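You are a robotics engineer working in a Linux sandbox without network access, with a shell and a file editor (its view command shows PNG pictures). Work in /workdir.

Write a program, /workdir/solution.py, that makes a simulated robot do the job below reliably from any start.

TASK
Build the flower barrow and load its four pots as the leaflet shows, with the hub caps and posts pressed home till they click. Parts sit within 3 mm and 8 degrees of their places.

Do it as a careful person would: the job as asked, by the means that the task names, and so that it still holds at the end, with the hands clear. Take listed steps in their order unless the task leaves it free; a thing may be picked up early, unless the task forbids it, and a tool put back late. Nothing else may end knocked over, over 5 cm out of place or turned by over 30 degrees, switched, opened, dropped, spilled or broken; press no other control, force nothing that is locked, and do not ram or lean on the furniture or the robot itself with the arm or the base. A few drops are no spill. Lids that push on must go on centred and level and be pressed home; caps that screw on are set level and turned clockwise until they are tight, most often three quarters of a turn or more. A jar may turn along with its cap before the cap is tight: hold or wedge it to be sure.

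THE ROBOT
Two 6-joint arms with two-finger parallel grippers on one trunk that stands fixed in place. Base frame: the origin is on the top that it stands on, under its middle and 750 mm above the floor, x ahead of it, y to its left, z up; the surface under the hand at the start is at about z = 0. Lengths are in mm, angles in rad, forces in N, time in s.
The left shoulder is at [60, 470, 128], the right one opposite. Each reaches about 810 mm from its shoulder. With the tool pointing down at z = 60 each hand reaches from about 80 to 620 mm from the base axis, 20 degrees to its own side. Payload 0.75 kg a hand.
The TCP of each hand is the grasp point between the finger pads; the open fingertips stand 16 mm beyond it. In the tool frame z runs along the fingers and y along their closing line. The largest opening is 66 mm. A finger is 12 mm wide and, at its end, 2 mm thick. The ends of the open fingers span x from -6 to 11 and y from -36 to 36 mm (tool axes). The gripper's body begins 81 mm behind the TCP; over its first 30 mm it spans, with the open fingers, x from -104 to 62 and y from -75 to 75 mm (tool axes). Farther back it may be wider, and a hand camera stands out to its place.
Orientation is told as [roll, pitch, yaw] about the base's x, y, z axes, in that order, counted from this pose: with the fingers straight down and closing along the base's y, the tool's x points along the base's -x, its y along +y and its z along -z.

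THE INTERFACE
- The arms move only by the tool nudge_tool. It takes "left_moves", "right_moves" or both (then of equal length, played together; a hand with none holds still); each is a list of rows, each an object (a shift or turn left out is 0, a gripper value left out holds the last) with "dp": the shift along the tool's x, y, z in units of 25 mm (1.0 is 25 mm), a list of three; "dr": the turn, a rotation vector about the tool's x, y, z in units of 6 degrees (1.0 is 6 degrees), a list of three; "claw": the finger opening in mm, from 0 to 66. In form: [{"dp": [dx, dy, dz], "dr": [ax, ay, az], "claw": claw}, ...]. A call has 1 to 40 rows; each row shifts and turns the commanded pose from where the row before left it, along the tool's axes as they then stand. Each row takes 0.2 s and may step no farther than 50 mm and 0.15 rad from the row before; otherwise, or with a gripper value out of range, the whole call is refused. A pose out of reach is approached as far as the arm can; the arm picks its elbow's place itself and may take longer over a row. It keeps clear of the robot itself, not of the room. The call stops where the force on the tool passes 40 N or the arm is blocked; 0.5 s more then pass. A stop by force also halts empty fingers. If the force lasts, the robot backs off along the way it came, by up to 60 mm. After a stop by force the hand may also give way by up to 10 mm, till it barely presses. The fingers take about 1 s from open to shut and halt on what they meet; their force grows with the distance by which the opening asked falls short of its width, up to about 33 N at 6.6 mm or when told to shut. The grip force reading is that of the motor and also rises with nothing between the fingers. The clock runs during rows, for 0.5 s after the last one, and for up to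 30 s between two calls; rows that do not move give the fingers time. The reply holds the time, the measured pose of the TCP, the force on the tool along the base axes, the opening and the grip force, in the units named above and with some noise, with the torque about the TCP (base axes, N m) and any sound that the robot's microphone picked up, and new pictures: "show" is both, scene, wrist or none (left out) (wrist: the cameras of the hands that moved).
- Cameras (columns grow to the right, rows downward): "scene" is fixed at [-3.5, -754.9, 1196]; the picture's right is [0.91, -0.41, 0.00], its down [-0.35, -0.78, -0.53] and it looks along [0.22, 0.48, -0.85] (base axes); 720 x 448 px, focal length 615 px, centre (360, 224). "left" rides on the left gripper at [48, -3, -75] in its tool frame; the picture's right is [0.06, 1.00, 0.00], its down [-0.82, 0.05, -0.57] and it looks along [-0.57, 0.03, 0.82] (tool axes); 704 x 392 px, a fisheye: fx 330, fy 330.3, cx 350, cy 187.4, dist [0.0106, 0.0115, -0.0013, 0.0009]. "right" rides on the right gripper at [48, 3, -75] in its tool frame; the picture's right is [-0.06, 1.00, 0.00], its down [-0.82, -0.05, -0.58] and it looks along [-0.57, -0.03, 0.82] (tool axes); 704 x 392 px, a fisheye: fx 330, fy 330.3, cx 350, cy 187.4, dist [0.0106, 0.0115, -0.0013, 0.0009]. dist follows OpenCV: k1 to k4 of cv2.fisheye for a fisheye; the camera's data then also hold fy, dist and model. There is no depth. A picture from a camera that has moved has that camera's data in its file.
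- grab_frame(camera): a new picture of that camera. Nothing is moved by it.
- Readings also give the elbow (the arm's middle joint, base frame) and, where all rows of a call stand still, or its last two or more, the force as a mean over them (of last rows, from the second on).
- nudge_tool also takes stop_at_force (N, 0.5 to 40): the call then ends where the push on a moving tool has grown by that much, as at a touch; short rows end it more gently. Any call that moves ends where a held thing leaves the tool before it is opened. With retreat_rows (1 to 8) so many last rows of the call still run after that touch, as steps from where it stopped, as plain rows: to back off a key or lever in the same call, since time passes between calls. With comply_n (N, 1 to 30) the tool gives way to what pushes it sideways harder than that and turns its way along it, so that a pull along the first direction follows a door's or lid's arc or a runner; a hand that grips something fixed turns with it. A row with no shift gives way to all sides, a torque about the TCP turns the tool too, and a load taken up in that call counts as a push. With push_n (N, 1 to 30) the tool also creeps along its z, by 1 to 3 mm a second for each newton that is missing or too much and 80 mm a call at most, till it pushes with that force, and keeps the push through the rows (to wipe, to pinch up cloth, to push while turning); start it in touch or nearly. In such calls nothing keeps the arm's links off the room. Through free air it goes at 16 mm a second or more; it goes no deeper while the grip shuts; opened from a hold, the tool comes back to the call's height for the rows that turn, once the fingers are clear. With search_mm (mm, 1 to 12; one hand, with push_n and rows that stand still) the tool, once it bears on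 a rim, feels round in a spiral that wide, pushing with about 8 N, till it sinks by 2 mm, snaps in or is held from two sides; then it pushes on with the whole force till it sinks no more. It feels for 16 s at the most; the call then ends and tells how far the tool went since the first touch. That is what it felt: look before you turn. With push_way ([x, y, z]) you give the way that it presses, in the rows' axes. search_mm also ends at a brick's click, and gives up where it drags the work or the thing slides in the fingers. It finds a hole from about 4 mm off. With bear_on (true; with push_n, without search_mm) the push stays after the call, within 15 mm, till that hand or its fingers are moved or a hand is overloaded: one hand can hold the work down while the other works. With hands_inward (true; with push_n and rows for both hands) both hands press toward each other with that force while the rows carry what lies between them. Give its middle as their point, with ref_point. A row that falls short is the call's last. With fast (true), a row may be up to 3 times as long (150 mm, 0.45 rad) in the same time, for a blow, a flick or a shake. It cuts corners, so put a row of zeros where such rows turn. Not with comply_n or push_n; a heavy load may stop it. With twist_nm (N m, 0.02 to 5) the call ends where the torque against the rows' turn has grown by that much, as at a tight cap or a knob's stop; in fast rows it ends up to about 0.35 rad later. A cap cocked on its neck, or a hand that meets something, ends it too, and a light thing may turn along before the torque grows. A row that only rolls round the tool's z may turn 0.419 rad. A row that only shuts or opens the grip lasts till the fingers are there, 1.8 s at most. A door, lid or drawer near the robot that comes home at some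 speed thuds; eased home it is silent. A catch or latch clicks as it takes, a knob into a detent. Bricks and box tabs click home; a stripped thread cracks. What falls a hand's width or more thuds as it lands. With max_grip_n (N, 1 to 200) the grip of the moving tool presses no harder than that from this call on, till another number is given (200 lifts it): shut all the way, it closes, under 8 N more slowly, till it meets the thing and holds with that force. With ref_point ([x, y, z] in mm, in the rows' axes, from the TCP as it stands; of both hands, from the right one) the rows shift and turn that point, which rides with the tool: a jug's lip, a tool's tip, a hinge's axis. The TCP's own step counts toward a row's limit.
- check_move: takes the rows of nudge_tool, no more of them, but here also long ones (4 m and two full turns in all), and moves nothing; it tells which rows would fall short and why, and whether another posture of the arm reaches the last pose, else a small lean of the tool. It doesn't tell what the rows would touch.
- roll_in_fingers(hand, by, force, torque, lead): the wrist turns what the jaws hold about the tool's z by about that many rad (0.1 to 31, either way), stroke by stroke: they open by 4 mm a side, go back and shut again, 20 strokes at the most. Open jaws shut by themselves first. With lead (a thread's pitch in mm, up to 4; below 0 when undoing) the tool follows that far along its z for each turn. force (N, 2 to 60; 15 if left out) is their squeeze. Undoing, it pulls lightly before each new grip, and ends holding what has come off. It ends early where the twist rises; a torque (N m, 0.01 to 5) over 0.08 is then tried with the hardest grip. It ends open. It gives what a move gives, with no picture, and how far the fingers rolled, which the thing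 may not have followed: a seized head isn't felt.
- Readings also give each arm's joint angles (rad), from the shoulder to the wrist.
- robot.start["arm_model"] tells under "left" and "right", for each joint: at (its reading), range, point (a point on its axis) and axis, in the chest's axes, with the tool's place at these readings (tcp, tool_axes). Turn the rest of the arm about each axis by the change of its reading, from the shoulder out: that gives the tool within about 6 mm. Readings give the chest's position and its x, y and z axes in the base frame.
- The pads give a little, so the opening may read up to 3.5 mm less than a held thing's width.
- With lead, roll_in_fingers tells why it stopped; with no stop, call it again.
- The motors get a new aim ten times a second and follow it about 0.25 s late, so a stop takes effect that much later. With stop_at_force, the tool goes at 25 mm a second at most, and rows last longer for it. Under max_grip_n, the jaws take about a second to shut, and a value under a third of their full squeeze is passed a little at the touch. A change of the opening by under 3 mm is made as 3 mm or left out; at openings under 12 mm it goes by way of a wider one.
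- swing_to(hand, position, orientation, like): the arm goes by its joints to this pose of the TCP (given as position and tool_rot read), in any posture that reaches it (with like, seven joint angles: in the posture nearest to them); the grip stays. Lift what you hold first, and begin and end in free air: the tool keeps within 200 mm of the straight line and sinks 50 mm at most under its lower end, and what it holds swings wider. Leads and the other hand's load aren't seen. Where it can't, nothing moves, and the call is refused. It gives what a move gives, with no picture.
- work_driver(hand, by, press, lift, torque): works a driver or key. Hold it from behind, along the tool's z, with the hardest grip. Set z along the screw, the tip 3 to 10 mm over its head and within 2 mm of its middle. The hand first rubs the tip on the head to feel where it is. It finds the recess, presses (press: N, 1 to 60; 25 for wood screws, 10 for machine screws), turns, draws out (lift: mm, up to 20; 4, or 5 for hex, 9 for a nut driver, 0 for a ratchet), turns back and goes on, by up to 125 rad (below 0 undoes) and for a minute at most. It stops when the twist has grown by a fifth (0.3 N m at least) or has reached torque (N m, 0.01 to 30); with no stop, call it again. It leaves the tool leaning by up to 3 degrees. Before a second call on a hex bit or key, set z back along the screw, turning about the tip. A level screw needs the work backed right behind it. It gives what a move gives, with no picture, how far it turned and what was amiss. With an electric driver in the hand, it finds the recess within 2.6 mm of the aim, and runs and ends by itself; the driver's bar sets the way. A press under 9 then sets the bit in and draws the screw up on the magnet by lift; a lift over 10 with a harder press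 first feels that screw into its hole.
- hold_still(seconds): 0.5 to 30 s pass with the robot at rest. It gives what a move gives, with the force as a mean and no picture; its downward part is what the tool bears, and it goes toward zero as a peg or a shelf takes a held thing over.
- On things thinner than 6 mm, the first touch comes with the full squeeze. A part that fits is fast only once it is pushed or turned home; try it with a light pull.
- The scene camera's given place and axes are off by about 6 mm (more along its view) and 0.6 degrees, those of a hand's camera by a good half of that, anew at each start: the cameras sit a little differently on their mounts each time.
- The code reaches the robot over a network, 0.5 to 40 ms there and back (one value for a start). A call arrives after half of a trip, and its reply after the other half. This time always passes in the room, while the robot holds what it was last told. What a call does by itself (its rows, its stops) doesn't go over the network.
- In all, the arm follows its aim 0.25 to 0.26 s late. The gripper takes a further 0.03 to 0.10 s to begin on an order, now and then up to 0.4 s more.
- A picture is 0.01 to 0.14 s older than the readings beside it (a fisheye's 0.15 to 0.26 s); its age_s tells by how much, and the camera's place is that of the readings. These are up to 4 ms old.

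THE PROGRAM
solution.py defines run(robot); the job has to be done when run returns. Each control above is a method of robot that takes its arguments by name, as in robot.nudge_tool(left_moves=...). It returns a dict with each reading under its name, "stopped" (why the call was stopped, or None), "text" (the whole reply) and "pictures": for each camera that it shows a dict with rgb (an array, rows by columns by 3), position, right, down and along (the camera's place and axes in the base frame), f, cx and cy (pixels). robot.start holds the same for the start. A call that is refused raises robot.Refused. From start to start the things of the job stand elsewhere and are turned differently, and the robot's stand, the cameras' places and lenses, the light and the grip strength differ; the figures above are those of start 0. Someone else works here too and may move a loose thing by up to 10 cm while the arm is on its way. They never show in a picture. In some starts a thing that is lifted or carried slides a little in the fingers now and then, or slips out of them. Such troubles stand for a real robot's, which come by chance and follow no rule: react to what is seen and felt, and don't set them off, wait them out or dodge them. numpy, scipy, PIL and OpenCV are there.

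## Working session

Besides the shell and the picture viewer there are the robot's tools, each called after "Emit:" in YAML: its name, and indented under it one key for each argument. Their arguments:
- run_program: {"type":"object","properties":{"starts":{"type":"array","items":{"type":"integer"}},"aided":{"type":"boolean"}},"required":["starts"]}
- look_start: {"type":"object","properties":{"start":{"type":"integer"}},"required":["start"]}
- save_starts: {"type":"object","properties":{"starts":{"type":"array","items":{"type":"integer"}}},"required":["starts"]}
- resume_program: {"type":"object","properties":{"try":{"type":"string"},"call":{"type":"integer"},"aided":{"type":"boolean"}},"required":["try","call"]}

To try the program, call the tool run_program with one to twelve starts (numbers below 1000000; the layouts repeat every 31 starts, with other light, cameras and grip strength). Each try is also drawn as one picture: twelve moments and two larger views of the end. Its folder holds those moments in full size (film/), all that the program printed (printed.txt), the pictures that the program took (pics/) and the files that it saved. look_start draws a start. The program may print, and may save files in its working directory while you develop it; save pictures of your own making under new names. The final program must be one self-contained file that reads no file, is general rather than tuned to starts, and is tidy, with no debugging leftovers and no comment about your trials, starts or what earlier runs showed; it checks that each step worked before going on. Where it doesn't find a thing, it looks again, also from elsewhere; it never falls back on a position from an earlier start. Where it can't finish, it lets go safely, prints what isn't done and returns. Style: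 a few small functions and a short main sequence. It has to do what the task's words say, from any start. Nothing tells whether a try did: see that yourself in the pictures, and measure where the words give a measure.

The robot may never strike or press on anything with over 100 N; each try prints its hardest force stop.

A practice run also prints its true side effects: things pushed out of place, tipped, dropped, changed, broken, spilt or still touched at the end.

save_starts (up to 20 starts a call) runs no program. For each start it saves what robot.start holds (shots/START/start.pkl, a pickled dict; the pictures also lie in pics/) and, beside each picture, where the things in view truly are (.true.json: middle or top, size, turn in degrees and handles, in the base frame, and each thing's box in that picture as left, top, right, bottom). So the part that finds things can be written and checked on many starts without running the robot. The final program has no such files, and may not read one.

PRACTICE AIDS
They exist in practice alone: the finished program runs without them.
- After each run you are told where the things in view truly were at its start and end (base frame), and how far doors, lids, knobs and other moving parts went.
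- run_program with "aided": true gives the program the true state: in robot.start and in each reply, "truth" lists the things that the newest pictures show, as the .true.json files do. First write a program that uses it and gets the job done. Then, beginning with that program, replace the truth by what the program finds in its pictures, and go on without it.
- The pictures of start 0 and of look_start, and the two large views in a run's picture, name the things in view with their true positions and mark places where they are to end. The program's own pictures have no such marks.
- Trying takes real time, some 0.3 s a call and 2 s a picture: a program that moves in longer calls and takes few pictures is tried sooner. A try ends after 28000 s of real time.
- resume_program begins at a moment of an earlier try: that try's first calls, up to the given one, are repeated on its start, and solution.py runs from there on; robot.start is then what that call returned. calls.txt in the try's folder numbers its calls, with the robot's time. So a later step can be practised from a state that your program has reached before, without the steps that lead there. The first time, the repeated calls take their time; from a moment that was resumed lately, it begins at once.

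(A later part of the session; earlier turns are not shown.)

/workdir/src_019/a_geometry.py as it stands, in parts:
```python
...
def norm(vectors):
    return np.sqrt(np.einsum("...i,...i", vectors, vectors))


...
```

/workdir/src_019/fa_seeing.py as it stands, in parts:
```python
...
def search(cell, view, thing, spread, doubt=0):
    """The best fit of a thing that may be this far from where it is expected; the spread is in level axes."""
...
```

View /workdir/runs/019_start22/film.png

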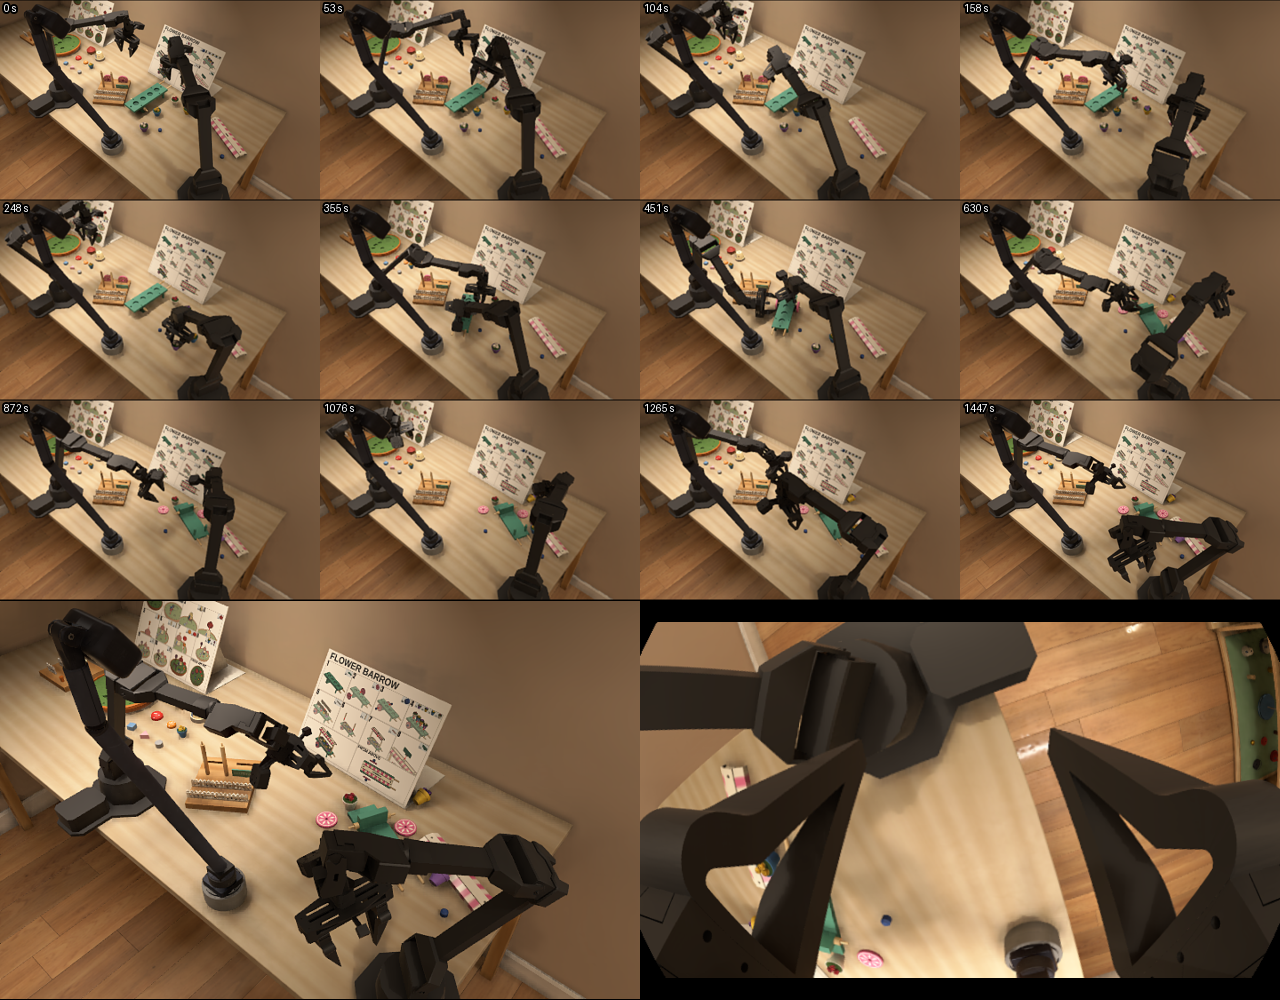

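```bash
cd /workdir; cat > lr.sh <<'E'
#!/bin/sh
# lr.sh RUN START FROM TO [width]
awk -v a=$3 -v b=$4 '$1>=a && $1<=b' /workdir/runs/$1_start$2/log.txt | cut -c1-5,12- | sed -e 's/  */ /g' -e 's/\[ /[/g' -e 's/ \]/]/g' -e 's/-0\. /0 /g' -e 's/-0\.\]/0]/g' -e 's/est-true //' -e 's/rot \[[^]]*\] //' | cut -c1-${5:-150}
E
chmod +x lr.sh; ./lr.sh 019 5 262 296 330; echo ......; ./lr.sh 019 5 316 331 200
```

```text
 262 !! None heard: snap
 262 PUSH l 18 moved [-0.2 -6.7 -1.1] F [-2.6 21.7 2.8]
 262 offsets [-0.5 1.6 -3.5] mateF [-1.3 -7.3 25.7]
 262 look
 263 LOOK #58 left
 263 sight_load cap 1 q 0.86 n 49 moved [-0.4 0.9 4. -5.2 -3.8 -0.3] [[-5.8 -2.6 -1.6] yaw 1.7 tilt 91.3/90]
 263 search body q 0.96 n 91 moved [0.3 -0.7 -0.3 -0.1 0.2 -0.1] [[-4. -2.5 0.9] yaw 0.6 tilt 0.7/0]
 263 -> look None offsets [-1.1 1.9 0.9]
 263 -> push_home None offsets [-1.1 1.9 0.9]
 264 relax l moved [-0.2 0 0.1] F [-1.1 -3.5 -1.2] 
 264 withdraw left 23.8
 265 claw l 23.8 -> 23.8 F [-0.1 -1.2 0.3]
 266 move l 4 to [142.4 3.4 50.1] err [0.2 1.6 -4.1] F [1.7 -3.6 -1.2] w 23.8 
 267 move l 4 to [151.9 17.6 79.8] err [0.1 2.7 -3.] F [-0.5 0.4 -2.7] w 23.8 
 268 relax r moved [0.1 0. 0.1] F [-0.5 -1.2 1.] 
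 268 withdraw right 0
 269 claw r 0 -> 0.0 F [-1.2 0.1 -0.1]
 270 move r 5 to [142.4 -68. 85.6] err [-0.4 -2.1 -4.3] F [-0.6 -0.6 -2.2] w 0.0 
 271 move r 4 to [141.9 -70.7 121.3] err [-0.1 -2.2 -3.8] F [-0.1 -0.3 -1.8] w 0.0 
 271 seated left
 272 LOOK #59 left
 272 search body q 0.98 n 113 moved [-0.7 0.5 -0.5 0.3 0.2 -0.1] [[-4.6 -2.2 0.3] yaw 0.5 tilt 0.5/0]
 272 search cap 1 q 0.81 n 58 moved [0.9 -1.6 -0.1 0.3 1.3 0] [[-5.4 -3.2 0] yaw 0.3 tilt 90.6/90]
 272 -> seated True offsets [0. 0. 0.]
 273 move r 13 to [246.5 -420. 279.] err [0.9 1.5 1.3] F [3.4 0.7 1.9] w 0.0 
 274 move l 16 to [246.5 420. 279.] err [-1.6 -2.2 0.4] F [0.3 -0.1 -2.2] w 23.8 
 274 === JOB cap 2 real 665s cpu 33s
 274 do_job cap 2
 274 take_hold right cap 2 [3.4 5.9 20.8] 18
 275 claw r 66 -> 66.0 F [1.8 0.6 0.5]
 276 move r 25 to [226.6 -493.5 44.7] err [1.8 -3.3 0.8] F [0.7 0.2 1.] w 66.0 
 277 LOOK #60 right
 277 search cap 2 q 0.91 n 71 moved [-2.8 -2.8 0.2 0 0 0] [[0.9 5.1 -0.1] yaw -41.1 tilt 0.2/0]
 278 claw r 36 -> 36.0 F [1.5 -0.2 0.9]
 279 !! None right hand out of reach, approached as far as the arm can: row 4 (row 4: the arm would meet the robot's body; short by 3.0 mm and 0.0 rad)
 279 move r 4 to [226.3 -454.1 28.7] err [0.6 -15. 6.3] F [0.4 -0.7 0.9] w 36.0 
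 279 TROUBLE the right arm was short of its goal
 279 recover
 280 relax l moved [-0.3 0.2 0.2] F [0.4 0.5 0.3] 
 281 claw l 66 -> 65.7 F [1.3 -0.4 0.1]
 282 relax r moved [0. -0.2 -0.1] F [-0.1 -0.2 -0.8] 
 283 move r 2 to [227.2 -491.1 73.1] err [-1.4 -0.3 -0.8] F [0.4 0.8 -2.4] w 36.0 
 284 claw r 66 -> 66.0 F [0.3 0.8 -1.5]
 285 move r 24 to [246.5 -420. 279.] err [-2.2 -1.2 -1.5] F [0. -0.3 -2.9] w 66.0 
 285 survey body,cap 2
 286 move r 18 to [319.1 -214.4 345.3] err [0.1 1.2 -1.1] F [-3.2 -1.2 -2.7] w 66.0 
 287 LOOK #61 right
 287 find body
 287 search body q 0.77 n 362 moved [-1.7 3.7 -0.1 0 -0.1 0.3] [[-6.3 1.7 0.2] yaw 0.8 tilt 0.5/0]
 287 -> found [189.5 -69.4 0.3] [[-6.3 1.7 0.2] yaw 0.8 tilt 0.5/0]
 287 find cap 2
 287 search cap 2 q 0.91 n 31 moved [3.5 2.6 -0.4 0. -0.2 0.] [[-0.7 1.1 -0.6] yaw -41.1 tilt 0.3/0]
 287 detect cap 2 q 0.92 [224.3 -448. -0.3] on [[-0.7 1. -0.3] yaw 83.7 tilt 0.2/0]
 287 -> found [224.3 -448. -0.3] [[-0.7 1. -0.3] yaw 83.7 tilt 0.2/0]
 287 === JOB cap 2 real 685s cpu 34s
 287 do_job cap 2
 287 take_hold right cap 2 [3.4 5.9 20.8] 18
 289 move r 42 to [229.6 -493.5 44.8] err [0.6 -0.8 0.1] F [1. -1.2 1.4] w 66.0 
 290 LOOK #62 right
 290 search cap 2 q 0.94 n 73 moved [-3.5 -2.7 0. -0.1 0 -0.1] [[0.5 5.2 -0.3] yaw -36.5 tilt 0.1/0]
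 291 claw r 36 -> 36.0 F [1.3 -0.5 0.7]
 292 move r 4 to [226.7 -453.9 28.5] err [-0.2 -2.4 0.1] F [0.1 -1.7 0.5] w 36.0 
 293 move r 1 to [226.7 -453.9 28.5] err [-0.1 -0.5 0.] F [1.5 -1.5 -2.1] w 36.0 
 294 !! None right hand out of reach, approached as far as the arm can: row 2 (row 2: the arm would meet the robot's body; short by 10.0 mm and 0.0 rad)
 294 move r 2 to [225.5 -443.8 11.2] err [1.2 -10.4 17.6] F [0.1 -0.8 0.6] w 36.0 
 294 TROUBLE the right arm was short of its goal
 294 recover
 295 relax l moved [0.3 1. 0.1] F [1.5 -1.3 1.] 
 296 claw l 66 -> 65.7 F [1. -0.6 1.4]
......
 316 move l 3 to [141.7 -47.9 58.4] err [-0.8 -0.1 0.9] F [-0.1 -0.7 12.2] w 0.0 
 317 PUSH l 25 moved [0.8 -3.7 0] F [1.1 5.1 26.6]
 317 approach
 319 move r 44 to [135.7 -160.3 60.7] err [-1.9 -1.6 -1.1] F [-0.4 0.3 1.3] w 16.8 
 320 LOOK #66 right
 320 sight_load cap 2 q 0.71 n 53 moved [0. 0.7 1.1 0.2 0.4 -0.1] [[-3.9 0.8 -0.8] yaw 1.3 tilt 90.1/90]
 320 search body q 0.88 n 95 moved [-0.9 -0.9 0.4 -0.3 0.2 0.5] [[-5.1 1. 0.3] yaw 1.0 tilt 0.4/0]
 320 -> approach None offsets [-1.9 30.2 20.9]
 320 peck
 321 move r 3 to [135.5 -160.5 29.1] err [-1.4 -1.1 -0.2] F [0.4 0.9 0.5] w 16.8 
 322 move r 1 to [135.5 -157. 29.1] err [0.4 1.2 0.6] F [-1.7 -2.7 0.8] w 16.8 
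 323 move r 1 to [135.5 -154. 29.1] err [0 0.4 -0.4] F [-1.3 -2.5 0.5] w 16.8 
 323 look
 324 LOOK #67 right
 324 sight_load cap 2 q 0.68 n 50 moved [-0.1 -0.1 0 0. 0.2 -0.1] [[-3.9 0.6 -0.4] yaw 1.5 tilt 89.9/90]
 324 search body q 0.91 n 42 moved [0.1 -0.4 0.4 0.1 0.1 0] [[-5. 0.6 0.7] yaw 1.0 tilt 0.4/0]
 324 -> look None offsets [0 -0.8 11.4]
 325 move r 5 to [135.6 -147.9 29.6] err [1.3 0.7 1.7] F [0.7 -11.6 0.] w 16.8 push [0 8. 0]
 325 offsets [1.3 1.7 5.3] mateF [-0.5 5.3 25.7]
 326 move r 13 to [135.6 -147.9 29.6] err [0.4 2.2 0.4] F [-2.9 -8.7 0.] w 16.8 push [0 8. 0]
 326 offsets [0.3 0.5 3.8] mateF [-1.1 4.8 25.6]
 326 look
 327 LOOK #68 right
 327 sight_load cap 2 q 0.75 n 52 moved [-0.6 -2.3 1.2 -13.5 3.6 -0.1] [[-4.6 0.3 -0.6] yaw -2.1 tilt 76.5/77]
 327 search body q 0.94 n 46 moved [-0.2 0.4 -0.3 0.2 -0.1 -0.1] [[-5.2 0.8 0.5] yaw 0.9 tilt 0.2/0]
 327 -> look None offsets [0.1 -1.3 5.3]
 327 back_out
 328 relax r moved [0.2 -0.2 -0.3] F [1.3 0.3 -0.5] 
 329 move r 3 to [136.3 -154.5 29.7] err [-0.7 0.8 -1.6] F [1.1 2.1 -2.] w 16.8 
 329 -> back_out None offsets [-0.3 -3.3 13.4]
 329 -> peck False offsets [-0.3 -3.3 13.4]
 329 peck
 330 !! stopped in row 7 (right hand): the force on the tool passed its limit at 40 N (the readings are from after the stop); the commanded pose is now the measured one stops so far: 1, the hardest at
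 330 move r 4 to [135.3 -159.2 28.9] err [1.7 6. 9.] F [0.2 2.8 5.8] w 16.8 
 330 TROUBLE the right arm was stopped in row 7 (right hand): the force on the tool passed its limit at 40 N (the readings are from after the stop); the commanded pose is now the measured one
 330 back_out
 331 relax r moved [-1.3 -0.2 -0.5] F [-0.3 0.7 0.4] 
```

```bash
cd /workdir; for s in 1 2 5 7 9 13 15 17 18 20 22 23; do grep -A1 "out of reach" runs/019_start$s/log.txt | grep -v TROUBLE | grep -v '^--' | sed -e 's/  */ /g' -e 's/!! None//' -e 's/hand out of reach, approached as far as the arm can//'| cut -c1-170 | sed "s/^/$s:/"; done; ./lr.sh 019 23 195 236 170
```

```text
5: 279 651.1  right : row 4 (row 4: the arm would meet the robot's body; short by 3.0 mm and 0.0 rad)
5: 279 651.1 move r 4 to [ 226.3 -454.1 28.7] err [ 0.6 -15. 6.3] rot [ 0.2 0.3 -0.6] F [ 0.4 -0.7 0.9] w 36.0 
5: 294 686.6  right : row 2 (row 2: the arm would meet the robot's body; short by 10.0 mm and 0.0 rad)
5: 294 686.6 move r 2 to [ 225.5 -443.8 11.2] err [ 1.2 -10.4 17.6] rot [ 0.1 0.1 -0.2] F [ 0.1 -0.8 0.6] w 36.0 
9: 211 560.3  right : row 3 (row 3: the arm would meet the robot's body; short by 9.0 mm and 0.0 rad)
9: 211 560.3 move r 4 to [ 228.5 -517.3 28.4] err [ 3.1 25.8 10.5] rot [-0.2 0.4 0.3] F [0.8 1.8 1.5] w 36.0 
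9: 230 604.2  right : row 5 (row 5: the arm would meet the robot's body; short by 8.0 mm and 0.0 rad)
9: 230 604.2 move r 4 to [ 224. -533. 28.6] err [-3.2 -7.9 3.1] rot [ 0.4 0.3 -0.4] F [-0.2 -0.2 2.3] w 36.0 
13: 203 506.4  right : row 2 (row 2: the arm would meet the robot's body; short by 9.0 mm and 0.0 rad)|stops so far: 1, the hardest at 41 N
13: 203 506.4 move r 2 to [ 196. -412. 9.7] err [-1. 11. 17.6] rot [-0.1 0.5 0.5] F [0.7 5. 3.1] w 35.5 
13: 222 550.9  right : row 5 (row 5: the arm would meet the robot's body; short by 11.0 mm and 0.0 rad)|stops so far: 1, the hardest at 41 N
13: 222 550.9 move r 4 to [ 199.8 -416.7 28.4] err [ 1.9 -8.8 4.9] rot [-0.1 -0.3 -0.1] F [ 1.4 -1.4 0.7] w 36.0 
23: 266 635.5  right : row 2 (row 2: the arm would meet the robot's body; short by 7.0 mm and 0.0 rad)
23: 266 635.5 move r 2 to [ 105.4 -325.4 10.3] err [-9.7 3.9 14.2] rot [-0.2 0.5 0. ] F [-0.1 0.1 2.6] w 35.9 
23: 283 679.2  right : row 6 (row 6: the arm would meet the robot's body; short by 13.0 mm and 0.0 rad)
23: 283 679.2 move r 45 to [ 146.9 -337.7 44.5] err [ 0.1 0.6 14.4] rot [ 0.2 -0.3 -0.2] F [ 0.5 -0.2 1.8] w 65.9 
 195 move r 3 to [186.7 18.3 58.3] err [-1.8 0.6 1.5] F [-0.5 -0.5 8.1] w 0.0 
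 196 PUSH r 25 moved [0.8 2.9 -0.2] F [-2.7 -5.9 25.8]
 196 approach
 197 move l 13 to [229. 97. 63.5] err [3.3 -0.4 0.7] F [-2.7 1.9 0.3] w 16.8 
 198 LOOK #46 left
 198 sight_load cap 1 q 0.53 n 35 moved [0.5 -0.8 1.3 0.3 0.2 0.] [[7.1 1.6 -1.4] yaw -1.4 tilt 89.3/89]
 198 search body q 0.89 n 89 moved [0.1 0.5 -0.3 -0.4 0.2 -0.1] [[6.9 0.6 -0.4] yaw -0.2 tilt 0.5/0]
 198 -> approach None offsets [3.2 -34.3 20.5]
 198 peck
 199 move l 3 to [228.6 96.7 29.9] err [0.8 0.4 1.9] F [-0.3 0.2 1.9] w 16.8 
 200 move l 1 to [226.8 93.7 29.9] err [-0.7 -0.4 -1.6] F [-1.3 2.2 0.5] w 16.8 
 201 move l 1 to [225.2 91.1 30.] err [-0.4 -0.1 -1.1] F [-1.7 3.3 1.] w 16.8 
 201 look
 202 LOOK #47 left
 202 sight_load cap 1 q 0.43 n 29 moved [0.3 -0.8 0.6 1.5 1.4 0.2] [[7.3 2.4 0.1] yaw -1.0 tilt 88.9/90]
 202 search body q 0.91 n 52 moved [0 1.5 0.3 -0.1 0.1 0.2] [[7.7 2. -0.1] yaw -0.0 tilt 0.6/0]
 202 -> look None offsets [0 1.4 10.8]
 203 move l 1 to [224.7 90.8 30.2] err [0. -0.1 -0.2] F [2.8 -2. -1.6] w 16.8 
 204 move l 5 to [222.3 86.9 30.3] err [0.7 0.7 0.7] F [2. 5.6 -4.3] w 16.8 push [-4.1 -6.9 0.1]
 204 offsets [0.2 -0.7 7.] mateF [-1.4 -4.6 24.8]
 205 move l 13 to [222.3 86.9 30.3] err [-0.5 -0.2 -0.3] F [-1.2 3.7 -0.4] w 16.8 push [-4.1 -6.9 0.1]
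 205 offsets [-0.3 0.3 5.6] mateF [-1.4 -3.3 24.8]
 206 PUSH l 7 moved [-2.1 -3.6 -0.5] F [-1.2 9.2 0.7]
 206 offsets [-0.3 0.9 1.4] mateF [-0.7 -4.1 24.7]
 206 look
 207 LOOK #48 left
 207 sight_load cap 1 q 0.64 n 18 moved [-2.5 4.3 -7.7 -11.8 -6.4 0.1] [[-0.5 -3.9 -7.2] yaw 6.2 tilt 102.0/90]
 207 search body q 0.90 n 83 moved [-0.2 -0.9 -0.1 -0.2 0 -0.4] [[7. 0.3 -0.2] yaw -0.4 tilt 0.8/0]
 207 -> look None offsets [-2.8 5. -5.9]
 207 back_out
 208 relax l moved [0.2 0. -0.1] F [-0.4 0.7 -0.6] 
 209 move l 5 to [230.4 100. 29.] err [-1.1 -2.1 2.7] F [1.5 -5.8 1.4] w 16.8 
 209 -> back_out None offsets [-2.5 2.4 11.7]
 209 -> peck False offsets [-2.5 2.4 11.7]
 209 peck
 210 move l 3 to [235.6 100.6 36.1] err [-0.5 1.5 -1.2] F [-2.8 3. 0.] w 16.8 
 211 move l 1 to [233.8 97.7 36.2] err [-0.4 -0.2 0.5] F [-2. 2.2 0.] w 16.8 
 212 move l 1 to [232.2 95.1 36.2] err [0.1 -0.8 0.7] F [-1.1 2. 1.1] w 16.8 
 212 look
 213 LOOK #49 left
 213 sight_load cap 1 q 0.55 n 36 moved [3.3 -5.8 6.5 12.4 6.9 0.1] [[7.2 2.6 -0.5] yaw -19.6 tilt 78.5/79]
 213 search body q 0.84 n 52 moved [-0.4 0.9 0.2 0 -0.1 0.1] [[7.2 1.4 0] yaw 0.6 tilt 0.8/0]
 213 -> look None offsets [4. -5.6 17.4]
 214 move l 4 to [224.4 91.3 29.] err [2.2 -0.1 2.5] F [3.9 -4.7 9.9] w 16.8 
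 215 move l 1 to [224.4 91.3 29.] err [1.1 -0.1 1.7] F [4.8 -4.5 13.] w 16.8 
 216 move l 1 to [224.4 91.3 29.] err [-0.5 -1. 1.] F [3.8 -3.1 12.4] w 16.8 
 217 move l 1 to [224.4 91.3 29.] err [-0.2 -1.7 1.7] F [4.9 -6. 15.9] w 16.8 
 218 move l 5 to [222. 87.5 29.] err [0.8 -0.2 0.3] F [-1.8 7.9 -2.1] w 16.8 push [-4.2 -6.8 0.1]
 218 offsets [0.4 0.6 6.3] mateF [-1.2 -2.9 26.4]
 219 move l 13 to [222. 87.5 29.] err [-1.7 -2.6 0.] F [-2. 1.6 2.5] w 16.8 push [-4.2 -6.8 0.1]
 219 offsets [-0.4 0.8 2.9] mateF [-0.8 -3.7 25.2]
 219 look
 220 LOOK #50 left
 220 sight_load cap 1 q 0.46 n 25 moved [-2.1 3.7 -2.3 -6.4 -3.5 0] [[3.6 0.4 -6.1] yaw 5.9 tilt 97.6/92]
 220 search body q 0.95 n 62 moved [0.1 0.3 0. -0.1 0. -0.1] [[7.4 0.6 0] yaw -0.5 tilt 0.9/0]
 220 -> look None offsets [-0.6 0.8 2.4]
 220 -> peck True offsets [-0.6 0.8 2.4]
 220 push_home
 221 !! None heard: snap
 221 PUSH l 18 moved [-1.8 -2. -0.2] F [11.5 16.3 3.8]
 221 offsets [-1. 1.2 -0.2] mateF [-3.2 -7.7 26.1]
 221 look
 222 LOOK #51 left
 222 sight_load cap 1 q 0.52 n 24 moved [-0.8 1.8 -6.5 10. 6.3 0.3] [[2.9 -4.9 -2.1] yaw -5.1 tilt 80.1/91]
 222 search body q 0.95 n 79 moved [-0.2 -0.4 0.1 0 -0.1 0.1] [[7. 1.4 0.1] yaw -0.4 tilt 0.9/0]
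 222 -> look None offsets [-1.4 3. -6.4]
 222 -> push_home None offsets [-1.4 3. -6.4]
 223 relax l moved [0.3 -0.2 -0.2] F [2.9 -2.1 1.6] 
 223 withdraw left 23.8
 224 claw l 23.8 -> 23.8 F [1. -0.7 0.]
 225 move l 4 to [227.9 88. 48.5] err [-0.7 0.8 -3.] F [-0.5 -0.3 -1.9] w 23.8 
 226 move l 4 to [242.1 97.1 77.6] err [0.1 1.5 -2.1] F [0. -0.3 -2.4] w 23.8 
 227 relax r moved [0.1 -0.1 0.1] F [1.9 2.1 3.2] 
 227 withdraw right 0
 228 claw r 0 -> 0.0 F [1.3 2.1 2.7]
 229 move r 5 to [186.3 23.7 84.8] err [-1.8 -2.6 -4.9] F [-0.8 0.7 -3.] w 0.0 
 230 move r 4 to [184.4 20. 119.9] err [-1.8 -1.3 -4.3] F [0.2 0.4 -2.] w 0.0 
 230 seated left
 231 LOOK #52 left
 231 search body q 0.98 n 123 moved [0.3 0.3 -0.6 0.3 0. 0.1] [[7.3 1.4 -0.5] yaw -0.3 tilt 0.6/0]
 231 search cap 1 q 0.50 n 24 moved [0.4 -1.1 3.7 -0.1 -3.4 1.] [[5.4 -2.3 -0.8] yaw -3.0 tilt 80.0/90]
 231 look_at cap 1
 232 move l 4 to [252.2 102.8 73.5] err [-2. 1.9 -3.9] F [3.5 -2.5 -1.4] w 23.8 
 233 LOOK #53 left
 233 search body q 0.96 n 165 moved [0.3 0.4 0.8 0.1 -0.2 0.] [[7.6 1.6 0.4] yaw -0.3 tilt 0.5/0]
 233 search cap 1 q 0.71 n 44 moved [0. 0.1 3.9 -1.4 -0.4 0] [[7.8 1.1 0.2] yaw -2.6 tilt 81.3/90]
 233 look_at cap 1
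 234 move l 3 to [242.1 121.7 84.7] err [-0.9 0.9 -1.7] F [2.7 -2.3 -0.8] w 23.8 
 235 LOOK #54 left
 235 search body q 0.97 n 332 moved [0.1 0 0 0.2 0. -0.1] [[7.6 1.4 0.4] yaw -0.4 tilt 0.4/0]
 235 search cap 1 q 0.79 n 58 moved [0.2 0.8 -0.8 -4.2 -1.1 0] [[7.6 0.5 -1.1] yaw -1.6 tilt 85.3/90]
 235 -> seated False offsets [0 1.7 0.1]
 235 TROUBLE the cap 1 isn't home
 235 recover
 236 relax l moved [0.3 -0.2 0.1] F [-0.2 0.1 -1.5] 
```

```bash
cd /workdir; cat sheet.py sv.py; python sheet.py 019_23 46 54 250:130:450:330
```

```text
import sys,cv2,numpy as np,glob
d=glob.glob('/workdir/runs/'+sys.argv[1]+'*')[0] if '_' not in sys.argv[1] else '/workdir/runs/'+sys.argv[1].replace('_','_start')
args=[a for a in sys.argv[2:] if ':' not in a]; crop=[a for a in sys.argv[2:] if ':' in a]
ims=[cv2.imread(d+'/o/%03d.jpg'%int(a)) for a in args]
if crop: x0,y0,x1,y1=map(int,crop[0].split(':')); ims=[i[2*y0:2*y1,2*x0:2*x1] for i in ims]
for i,a in zip(ims,args): cv2.putText(i,a,(8,i.shape[0]-10),0,1.0,(255,255,255),2)
c=1 if len(ims)==1 else 2 if len(ims)<=4 or not crop else 3
while len(ims)%c: ims.append(ims[0]*0)
o=np.vstack([np.hstack(ims[i:i+c]) for i in range(0,len(ims),c)]); s=min(1,1500/o.shape[1])
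cv2.imwrite('/workdir/v/a.png',cv2.resize(o,None,fx=s,fy=s,interpolation=cv2.INTER_AREA))
import sys,cv2,numpy as np
# sv.py run_start:n ... -> montage of raw overlays, 3 columns
ims=[]
for a in sys.argv[1:]:
    r,n=a.split(':'); i=cv2.imread('/workdir/runs/%s/o/%03d.jpg'%(r.replace('_','_start'),int(n))); i=cv2.resize(i,(640,356),interpolation=cv2.INTER_AREA); cv2.putText(i,a,(4,350),0,.6,(255,255,255),1); ims.append(i)
c=3 if len(ims)>4 else 2
while len(ims)%c: ims.append(ims[0]*0)
cv2.imwrite('/workdir/v/a.png',np.vstack([np.hstack(ims[i:i+c]) for i in range(0,len(ims),c)]))
```

View /workdir/v/a.png

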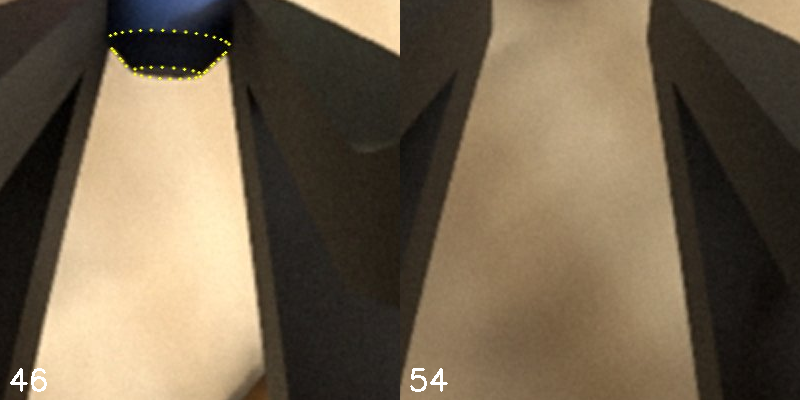

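```bash
cd /workdir; python sheet.py 019_23 46 47 48 49 50 51 52 53 54 230:20:430:200
```

```text
(no output)
```

View /workdir/v/a.png

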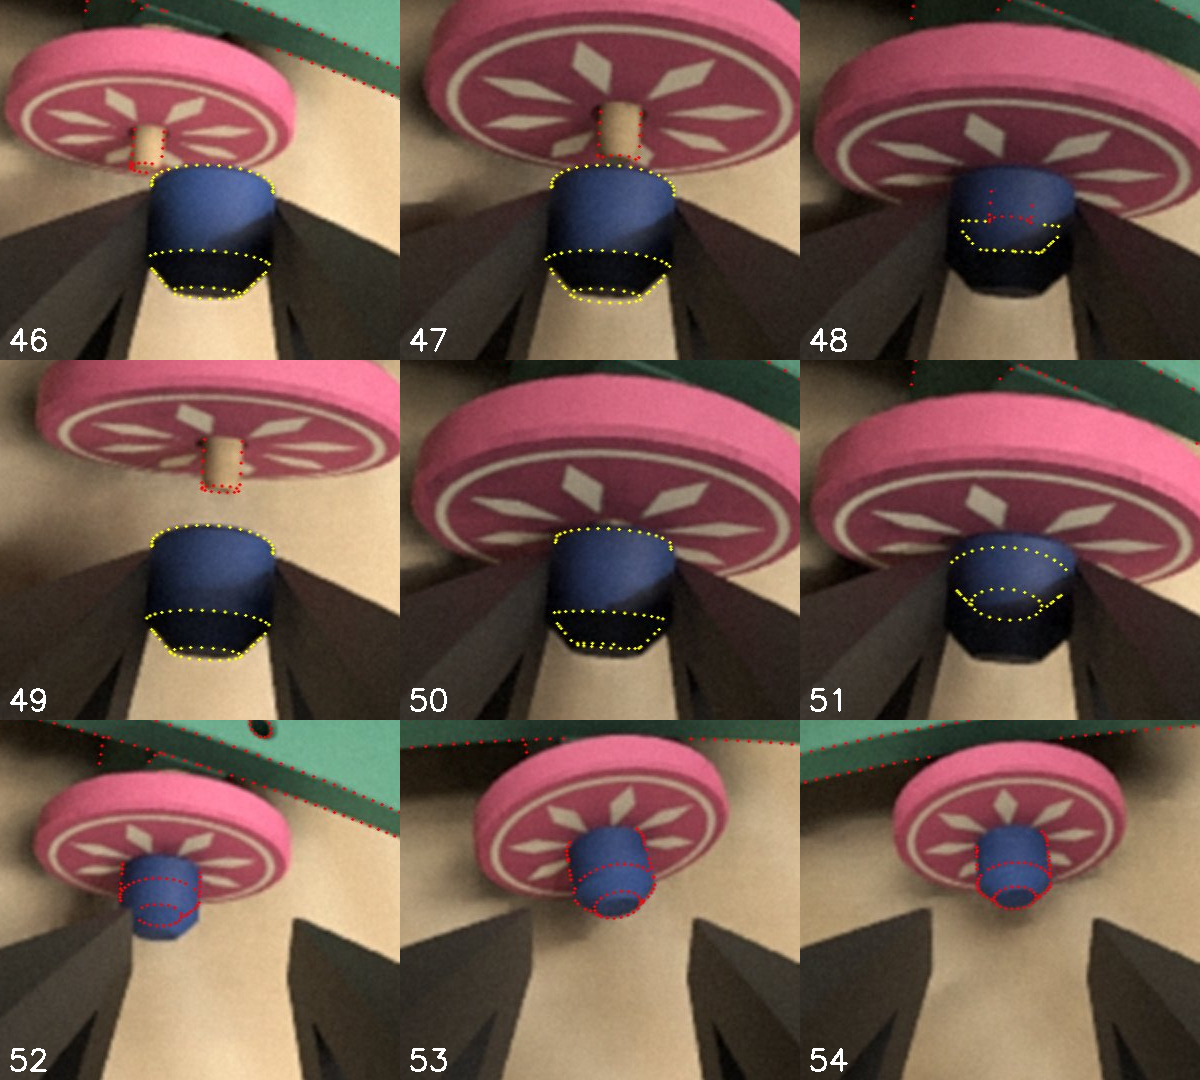

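```bash
cd /workdir; cat > dev/pecks.py <<'E'
"""pecks.py RUN part-prefix : one line per peck"""
import sys,re,glob,numpy as np
np.set_printoptions(precision=1,suppress=True,linewidth=200)
def vecs(l): return [np.array(v.split(),float) for v in re.findall(r'\[([-\d\. e]+)\]',l)]
for f in sorted(glob.glob('/workdir/runs/%s_start*/log.txt'%sys.argv[1])):
    job=''; cur=None; yaw=0
    for l in open(f):
        w=l[12:].split()
        if not w: continue
        if '=== JOB' in l: job=' '.join(w[2:4])
        if not job.startswith(sys.argv[2]): continue
        if w[0] in('peck','push_home'): cur=[f.split('start')[1][:-8].rjust(3),l[:4],job[:1]+job[-1]+(' H' if w[0]!='peck' else '')]; held=None
        if cur is None: continue
        if w[0]=='LOOK': cur.append(w[1])
        if w[0]=='sight_load':
            v=vecs(l); held=v[1] if len(v)>1 else None; cur.append('q%s d%.1f r%.0f'%(w[w.index('q')+1][1:],np.linalg.norm(v[0][:3]),np.linalg.norm(v[0][3:])))
            m=re.search(r'tilt ([\d.]+)/(\d+)',l); cur+=['t%.0f/%s'%(float(m[1]),m[2])] if m else []
        if w[0]=='search':
            v=vecs(l)
            if held is not None and len(v)>1: cur.append('e%s'%(held-v[1]))
        if w[0]=='offsets': v=vecs(l[:l.index('mateF')]); cur.append('>'+''.join(map(str,v)))
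        if w[0]=='PUSH': cur.append('P'+w[2])
        if 'heard' in l: cur.append(l[l.index('heard')+7:].split()[0].upper())
        if w[0]=='TROUBLE': cur.append(' '.join(w[:9])); print(re.sub(r'\[ ','[',re.sub(' +',' ',' '.join(cur)))); cur=None
        elif w[:2] in(['->','peck'],['->','push_home']): cur.append(w[2].replace('None','')); print(re.sub(r'\[ ','[',re.sub(' +',' ',' '.join(cur)))); cur=None
        elif w[:2]==['->','look'] and any(c[0]=='>' for c in cur): cur.append('='+''.join(map(str,vecs(l))))
E
python dev/pecks.py 019 cap
```

```text
 1 176 c1 #44 q.77 d0.2 r0 t91/89 e[-0.3 -0.8 -1.1] >[0.3 -0.6 5.9] >[0.8 -0.2 6.5] P7 >[0.7 -0.2 5.9] #45 q.72 d0.2 r1 t89/88 e[0.5 0.4 -0.9] =[0.9 -0.2 6.1] False
 1 186 c1 #46 q.83 d0.0 r0 t91/90 e[-1.1 -0.3 -0.9] >[-0.4 -0.8 6.1] >[-1.3 -0.2 2.9] #47 q.75 d3.0 r4 t87/87 e[-1. -0.5 -3.1] =[-0.6 2.3 2.3] True
 1 194 c1 H SNAP P18 >[-1.1 3.7 -2.6] #48 q.77 d5.5 r10 t95/90 e[0.2 0.2 -1.4] =[-0. -0.4 0.8] 
 1 233 c2 #54 q.82 d0.7 r0 t90/89 e[-0.3 -0.8 0. ] >[-0.8 1.7 5.2] >[-0.6 0.6 3.6] #55 q.70 d1.8 r7 t84/83 e[-0.5 -0.9 0.4] =[0.1 -0.6 3.7] True
 1 240 c2 H SNAP P18 >[0.8 -1. -2.4] #56 q.95 d3.0 r9 t91/90 e[0.5 -0.6 -0.3] =[-0.2 -0.1 0.5] 
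 15 153 c1 #41 q.67 d1.3 r2 t88/88 e[0.1 1.3 -0.7] >[-0.1 -1.4 6.8] >[0.8 -0.4 6.9] P7 >[0.3 -0.2 6.7] #42 q.57 d0.4 r3 t86/87 e[0. -0.1 -1.1] =[0.3 -0.5 6.6] False
 15 164 c1 #43 q.59 d0.4 r2 t88/90 e[-1. 1.2 -1.4] >[-1.4 -1.8 5.9] >[0.5 2.1 1.9] #44 q.63 d1.3 r7 t83/84 e[0.1 1. -1.5] =[-0.1 2.9 2.5] True
 15 173 c1 H SNAP P18 >[-1.5 3. -5.9] #45 q.73 d6.8 r9 t90/90 e[0.8 -0.2 0.5] =[-0.4 -1. 0.7] 
 15 207 c2 #50 q.64 d0.2 r1 t90/89 e[1.5 2.2 0.3] >[-1.4 1.6 7.7] >[-1.8 0.6 4.8] P7 >[-2.5 0.8 2.3] #51 q.69 d0.1 r0 t89/88 e[1.3 3.4 0.1] =[-2.9 -0.2 3.4] True
 15 217 c2 H SNAP P18 >[-11. 0. -4.1] #52 q.72 d0.4 r1 t89/88 e[2.7 2.8 0.1] =[-5. -0.3 1. ] 
 18 197 c1 #48 q.89 d0.4 r0 t91/89 e[0. 1.1 -1.5] >[-0.6 -1.5 5. ] >[-1.3 -1.2 3.6] #49 q.82 d2.0 r4 t87/85 e[-0.1 0. -1.2] =[0.3 0.5 3.8] True
 18 204 c1 H SNAP P18 >[-0.9 0.1 -4.1] #50 q.82 d4.0 r6 t91/90 e[2. -0.5 -0.3] =[-1.8 -1. 0.4] 
 18 239 c2 #55 q.81 d0.9 r0 t90/90 e[0. -1.1 -2.2] >[-0.3 1.3 7.2] >[-0.6 1.6 7.2] P7 >[-0.8 1.5 7.1] #56 q.94 d0.8 r4 t86/87 e[-0.6 -0.5 -3. ] =[-0.4 1.1 6.8] False
 18 253 c2 #57 q.83 d0.1 r0 t90/91 e[0.4 -1. -2.9] >[-0.4 0.1 7.3] >[-0.7 0.3 7.1] P7 >[-0.8 0.3 7. ] #58 q.84 d0.4 r1 t89/90 e[0.5 -0.4 -2.8] =[-0.5 1. 6.9] False
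 18 265 c2 #59 q.91 d0.5 r1 t90/91 e[0.5 -1.2 -2.5] >[0.9 -0.7 6.2] >[0.6 -2. 3.8] #60 q.82 d0.1 r0 t91/92 e[-0.4 -1.1 -3. ] =[0.6 -1.6 3.8] True
 18 274 c2 H SNAP P18 >[-2.6 -1.9 -2.1] #61 q.87 d0.9 r1 t89/89 e[0.7 -1.2 -2.6] =[-0.5 -1.7 -0.1] 
 2 322 c2 #65 q.79 d0.3 r0 t90/88 e[-0.8 0.5 -0.3] >[-0.4 1.3 6.8] >[-0.2 0.4 4.5] #66 q.74 d0.8 r2 t88/87 e[0.7 0.7 -0.6] =[-0. -0.3 3.9] True
 2 333 c2 H SNAP P18 >[-4.4 -0.3 -3. ] #67 q.84 d1.4 r2 t90/88 e[0. -0.9 -0.4] =[-0.3 0.1 -0.1] 
 23 198 c1 #47 q.43 d1.0 r2 t89/90 e[-0.4 0.4 0.2] >[0.2 -0.7 7. ] >[-0.3 0.3 5.6] P7 >[-0.3 0.9 1.4] #48 q.64 d9.2 r13 t102/90 e[-7.5 -4.2 -7. ] =[-2.8 5. -5.9] False
 23 209 c1 #49 q.55 d9.3 r14 t78/79 e[0. 1.2 -0.5] >[0.4 0.6 6.3] >[-0.4 0.8 2.9] #50 q.46 d4.8 r7 t98/92 e[-3.8 -0.2 -6.1] =[-0.6 0.8 2.4] True
 23 220 c1 H SNAP P18 >[-1. 1.2 -0.2] #51 q.52 d6.8 r12 t80/91 e[-4.1 -6.3 -2.2] =[-1.4 3. -6.4] 
 23 307 c2 TROUBLE the right arm was stopped in row 9
 23 361 c2 #76 q.59 d0.2 r1 t90/90 e[-0.1 0. -1.1] >[-0. 1.7 5.2] >[1.1 1.6 4. ] #77 q.56 d4.7 r20 t70/72 e[-0.5 -0.7 -2.2] =[-0.3 -2.5 4.5] False
 23 374 c2 #78 q.56 d0.3 r1 t91/93 e[-0.3 0.6 -1.8] TROUBLE the right arm was stopped in row 4
 23 420 c2 #85 q.78 d0.1 r0 t90/89 e[-0.2 -0.3 -0.7] >[-0.1 2.1 6.1] >[0.5 2.2 4.4] #86 q.72 d5.0 r17 t74/75 e[-0.5 -0.2 -3.2] =[-0.1 -2.6 4.6] False
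 23 433 c2 #87 q.62 d0.5 r0 t91/93 e[0. 0.2 -2. ] >[-0.1 0.4 5.9] >[1. -0.6 4.4] #88 q.63 d1.0 r6 t85/87 e[0.5 -0.6 -1.5] =[0. -1.2 4.6] False
 23 443 c2 TROUBLE the right arm was stopped in row 5
 5 254 c1 #56 q.75 d0.4 r0 t90/90 e[-1.4 -2.1 -0.8] >[0.6 -1.1 6.1] >[0.7 -0.4 3.3] #57 q.68 d0.9 r4 t87/87 e[-0.6 -0.9 -0.4] =[-0.2 0.2 3.2] True
 5 261 c1 H SNAP P18 >[-0.5 1.6 -3.5] #58 q.86 d4.1 r6 t91/90 e[-1.8 -0.1 -2.5] =[-1.1 1.9 0.9] 
 5 320 c2 #67 q.68 d0.1 r0 t90/90 e[1.1 0. -1.1] >[1.3 1.7 5.3] >[0.3 0.5 3.8] #68 q.75 d2.7 r14 t76/77 e[0.6 -0.5 -1.1] =[0.1 -1.3 5.3] False
 5 329 c2 TROUBLE the right arm was stopped in row 7
 5 371 c2 #75 q.79 d0.2 r0 t89/89 e[0.8 -0.8 -0.6] >[0.7 1.6 5.4] >[0.4 1.1 3.7] #76 q.61 d4.2 r15 t75/77 e[0.7 -0.9 -2.6] =[-0.5 -2.5 5.1] False
 5 380 c2 #77 q.65 d1.1 r1 t91/93 e[0.9 0. -1. ] >[0.6 1.1 6.5] >[0.1 0.4 5.1] P7 >[1.8 6.5 1.9] TROUBLE the right arm was stopped in row 6
 5 443 c2 #85 q.63 d0.4 r0 t90/91 e[1.2 -0.9 -0.9] >[-0.5 -4. 7.7] >[-0.1 -2. 5.1] P7 >[-0.2 -1.9 1.3] #86 q.71 d0.2 r4 t94/95 e[1.6 -1.1 -1.2] =[0.5 -1.5 1.5] True
 5 455 c2 H SNAP|STOPS P18 >[0.6 -1.8 -3. ] #87 q.59 d2.0 r5 t97/90 e[1.4 0.1 -2.6] =[0.5 -1.3 -0.6] 
 7 279 c2 #58 q.70 d0.4 r1 t91/90 e[-0.2 0.3 -1. ] >[-0.6 0.2 5.8] >[-0.1 -0.2 3.1] #59 q.66 d0.1 r0 t90/90 e[-0.3 0.5 -1.1] =[0.3 -0.3 2.9] True
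 7 287 c2 H SNAP P18 >[-2.7 -0.2 -0.6] #60 q.73 d0.4 r1 t89/89 e[-0.2 0.3 -0.6] =[-0.1 -0. 0.8] 
 9 277 c2 #61 q.86 d0.2 r0 t90/89 e[0.1 0.5 -0.5] >[-0.6 0.9 6.1] >[0.1 0.7 3.9] #62 q.57 d2.9 r5 t86/85 e[0.6 0.3 -1.1] =[1. -1.6 3.2] True
 9 285 c2 H SNAP P18 >[1.2 -2.8 -3.3] #63 q.75 d5.0 r7 t91/90 e[0.3 0. 0.1] =[-0.4 0.5 0.7] 
```

```bash
cd /workdir; ./lr.sh 019 17 90 124 160 | grep -v "claw\|relax"; echo; ./lr.sh 019 13 174 189 160 | grep -v "claw\|relax" | tail -12; echo;  ./lr.sh 019 23 296 309 160 | grep -v "claw\|relax"; head -5 runs/019_start23/calls.txt
```

```text
 90 move l 9 to [380.7 349.9 122.] err [1.6 2.1 3.2] F [0. 1. 1.5] w 66.0 
 91 LOOK #28 left
 91 search block q 0.79 n 50 moved [-1.3 0.5 1. -0.1 -0.1 0.6] [[0.4 -0.6 1.] yaw 0.1 tilt 0.1/0]
 91 search wheel 1 q 0.89 n 74 moved [0. -0.2 -0.5 0.1 0.3 0] [[0.9 -1.5 1.2] yaw -0.2 tilt 89.8/90]
 93 move l 4 to [389.9 339.6 80.7] err [-0.1 -1.3 -1.1] F [-0.1 0. 2.3] w 22.4 
 94 move l 2 to [389.9 339.6 58.2] err [0.1 -1.2 0.9] F [-0.2 -0.8 2.1] w 22.4 
 96 move l 4 to [390.1 338.4 72.8] err [0.9 0. -1.8] F [0.1 -0.4 -2.5] w 7.0 
 97 move l 3 to [391. 338.5 95.9] err [-0.2 0 -1.9] F [1.5 -0.4 -2.5] w 7.0 
 97 steady right [9.5 0. 66.9] 18
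 99 move r 16 to [203.5 30.2 126.5] err [0.1 -1.2 -0.1] F [0. -4.8 0.5] w 66.0 
 100 LOOK #29 right
 100 search body q 0.85 n 384 moved [-0.6 -0.6 -0.8 0.1 0.5 0.1] [[-0.3 0.8 -0.9] yaw -0.9 tilt 0.5/0]
 102 move r 6 to [229.4 30.9 67.6] err [-1.6 -1. -1.4] F [0.5 1.5 1.] w 0.0 
 103 move r 3 to [229.4 30.9 59.6] err [1. 0.1 1.7] F [-2.2 0.9 3.6] w 0.0 
 104 PUSH r 18 moved [1.2 6.4 0.2] F [-4.3 0.3 20.]
 104 approach
 105 move l 18 to [286.2 -52.4 82.5] err [2.4 4.4 -2.8] F [0.4 0.6 1.7] w 7.0 
 106 LOOK #30 left
 106 sight_load wheel 1 q 0.80 n 63 moved [-0.3 0.1 0.3 0.5 0.2 0.5] [[-0.4 -0.1 -0.2] yaw -0.9 tilt 90.1/91]
 106 search body q 0.13 n 28 moved [10.8 10.3 0.3 -0.1 0.2 0.8] [[-72. 18.1 -3.8] yaw 4.9 tilt 0.2/6]
 106 TROUBLE the body isn't where it was
 106 back_out
 106 -> back_out None offsets [-2.5 -28.8 22.7]
 106 recover
 109 move l 2 to [284.2 -40. 124.9] err [0.2 -1.2 1.] F [-0.4 0.4 -1.6] w 7.0 
 111 move r 2 to [213.7 35.8 105.2] err [-1.1 0.7 -0.1] F [0.8 -0.5 -2.2] w 0.0 
 113 move l 16 to [246.5 420. 279.] err [-0.2 -1.6 3.5] F [3.1 -1.3 1.5] w 7.0 
 114 move r 16 to [246.5 -420. 279.] err [-0.2 0.2 1.8] F [2. 1.1 2.3] w 66.0 
 115 LOOK #31 left
 115 sight_load wheel 1 q 0.91 n 75 moved [0 0.2 0. -0.1 0.1 0.1] [[0.6 -1.3 1.1] yaw -1.4 tilt 89.5/90]
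 115 survey body
 116 move r 13 to [150.7 -34.6 311.9] err [2. -0.8 -1.8] F [-0.8 -5.4 -3.5] w 66.0 
 117 LOOK #32 right
 117 find body
 117 search body q 0.13 n 56 moved [-1.9 1.3 -0.5 0.1 -0.4 -0.8] [[-59. 27.8 -0.4] yaw 3.3 tilt 0.4/0]
 117 detect body q 0.87 [289.2 -2.3 -1.6] on [[-1.7 -2.5 -1.7] yaw -0.4 tilt 0.5/0]
 117 -> found [289.2 -2.3 -1.6] [[-1.7 -2.5 -1.7] yaw -0.4 tilt 0.5/0]
 117 === JOB wheel 1 real 338s cpu 27s
 117 do_job wheel 1
 117 make_way wheel 1
 117 carry wheel 1
 117 hand_over wheel 1
 117 make_room
 117 carry wheel 1
 117 shed left
 118 move l 10 to [196.5 180. 79.8] err [0.7 1.2 -2.3] F [0.1 0.4 1.6] w 7.0 
 119 PUSH l 4 moved [0.3 -0.8 -21.9] F [0.7 -0.6 1.5]
 119 offsets [161.1 -8.1 -230.7] mateF [-1.2 -2.3 -0.8]
 120 withdraw left 66
 122 move l 5 to [198. 179.5 81.8] err [0.4 -1.4 0.6] F [-0.5 -0.5 -3.5] w 66.0 
 123 move l 4 to [198.5 178.1 122.4] err [0.5 -2. 0.5] F [-0.3 0.3 -2.] w 66.0 
 123 TROUBLE there is no way to fit the wheel 1
 123 recover

 182 carry cap 1
 182 take_hold right cap 1 [0. 10.3 3.7] 18
 183 move r 12 to [193.8 -391.4 70.4] err [0.1 0.9 -2.9] F [3.1 3.2 -0.9] w 66.0 
 184 LOOK #45 right
 184 search cap 1 q 0.89 n 51 moved [1.5 2.3 4. 0.3 -0.3 2.8] [[-2.3 3.5 -3.8] yaw -86.1 tilt 179.8/0]
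 186 move r 4 to [194.4 -400.6 22.] err [-0.4 3.1 1.2] F [0.7 2. 2.1] w 36.0 
 187 move r 1 to [194.4 -400.6 22.] err [0.2 1.3 0.5] F [0.8 1. 1.] w 36.0 
 188 move r 2 to [195.7 -409.5 3.2] err [-0.1 2.4 3.8] F [-3.6 13.1 26.9] w 36.3 
 189 !! stopped in row 4 (right hand): the force on the tool passed its limit at 41 N (the readings are from after the stop); the commanded pose is now the meas
 189 move r 1 to [195.7 -409.5 3.2] err [0 2.4 4.] F [-1.5 2.7 8.5] w 36.1 
 189 TROUBLE the right arm was stopped in row 4 (right hand): the force on the tool passed its limit at 41 N (the readings are from after the stop); the command
 189 recover

 296 move r 2 to [104.1 -320.2 8.4] err [0.7 -0.7 -0.6] F [0.8 -0.7 1.4] w 35.9 
 298 move r 4 to [104.7 -321.3 21.6] err [0 1.5 -0.2] F [-0.3 -0.3 -2.9] w 16.8 
 299 move r 3 to [104.7 -319.8 46.4] err [0.7 2.3 -0.1] F [-0.2 0.3 -2.1] w 16.8 
 299 steady left [-47.5 2.5 69.5] 25
 300 move l 14 to [188.6 22.3 132.7] err [0.5 0.8 -3.1] F [-0.5 4.5 -0.2] w 65.5 
 301 LOOK #65 left
 301 search body q 0.91 n 243 moved [-0.3 -0.6 0.3 0.2 0 -0.1] [[7.5 1.8 -0.4] yaw -0.5 tilt 0.1/0]
 303 move l 6 to [187.9 21.8 66.] err [0.4 0.6 -2.] F [0. -0.3 1.2] w 0.0 
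 304 move l 3 to [187.9 21.8 58.] err [-0.2 0.5 1.6] F [-0.4 2.7 8.3] w 0.0 
 305 PUSH l 25 moved [0.8 -3.4 0.1] F [-1. 5.7 25.7]
 305 approach
 306 move r 15 to [136.8 -52.2 61.2] err [-0.2 -2.2 0.2] F [-0.3 -2.6 1.6] w 16.8 
 307 LOOK #66 right
 307 sight_load cap 2 q 0.59 n 35 moved [-0.2 -15.4 -0.4 -31.1 0 -0.2] [[6.5 0.8 -9.5] yaw 12.7 tilt 58.7/2]
 307 search body q 0.88 n 183 moved [-0.4 -1.9 0.4 0.2 0.3 0.5] [[6.4 1.4 0.2] yaw 0.0 tilt 0.4/0]
 307 -> approach None offsets [-0.2 17. 17.5]
 307 peck
 308 !! stopped in row 9 (right hand): the force on the tool passed its limit at 40 N (the readings are from after the stop); the commanded pose is now the meas
 308 move r 7 to [132.9 -60.2 37.2] err [0.9 1.7 6.5] F [-1.1 -0.2 8.7] w 16.8 
 308 TROUBLE the right arm was stopped in row 9 (right hand): the force on the tool passed its limit at 40 N (the readings are from after the stop); the command
 308 back_out
1 0.8 s swing_to
2 3.3 s nudge_tool
3 4.2 s nudge_tool
4 5.0 s swing_to
5 8.7 s nudge_tool
```

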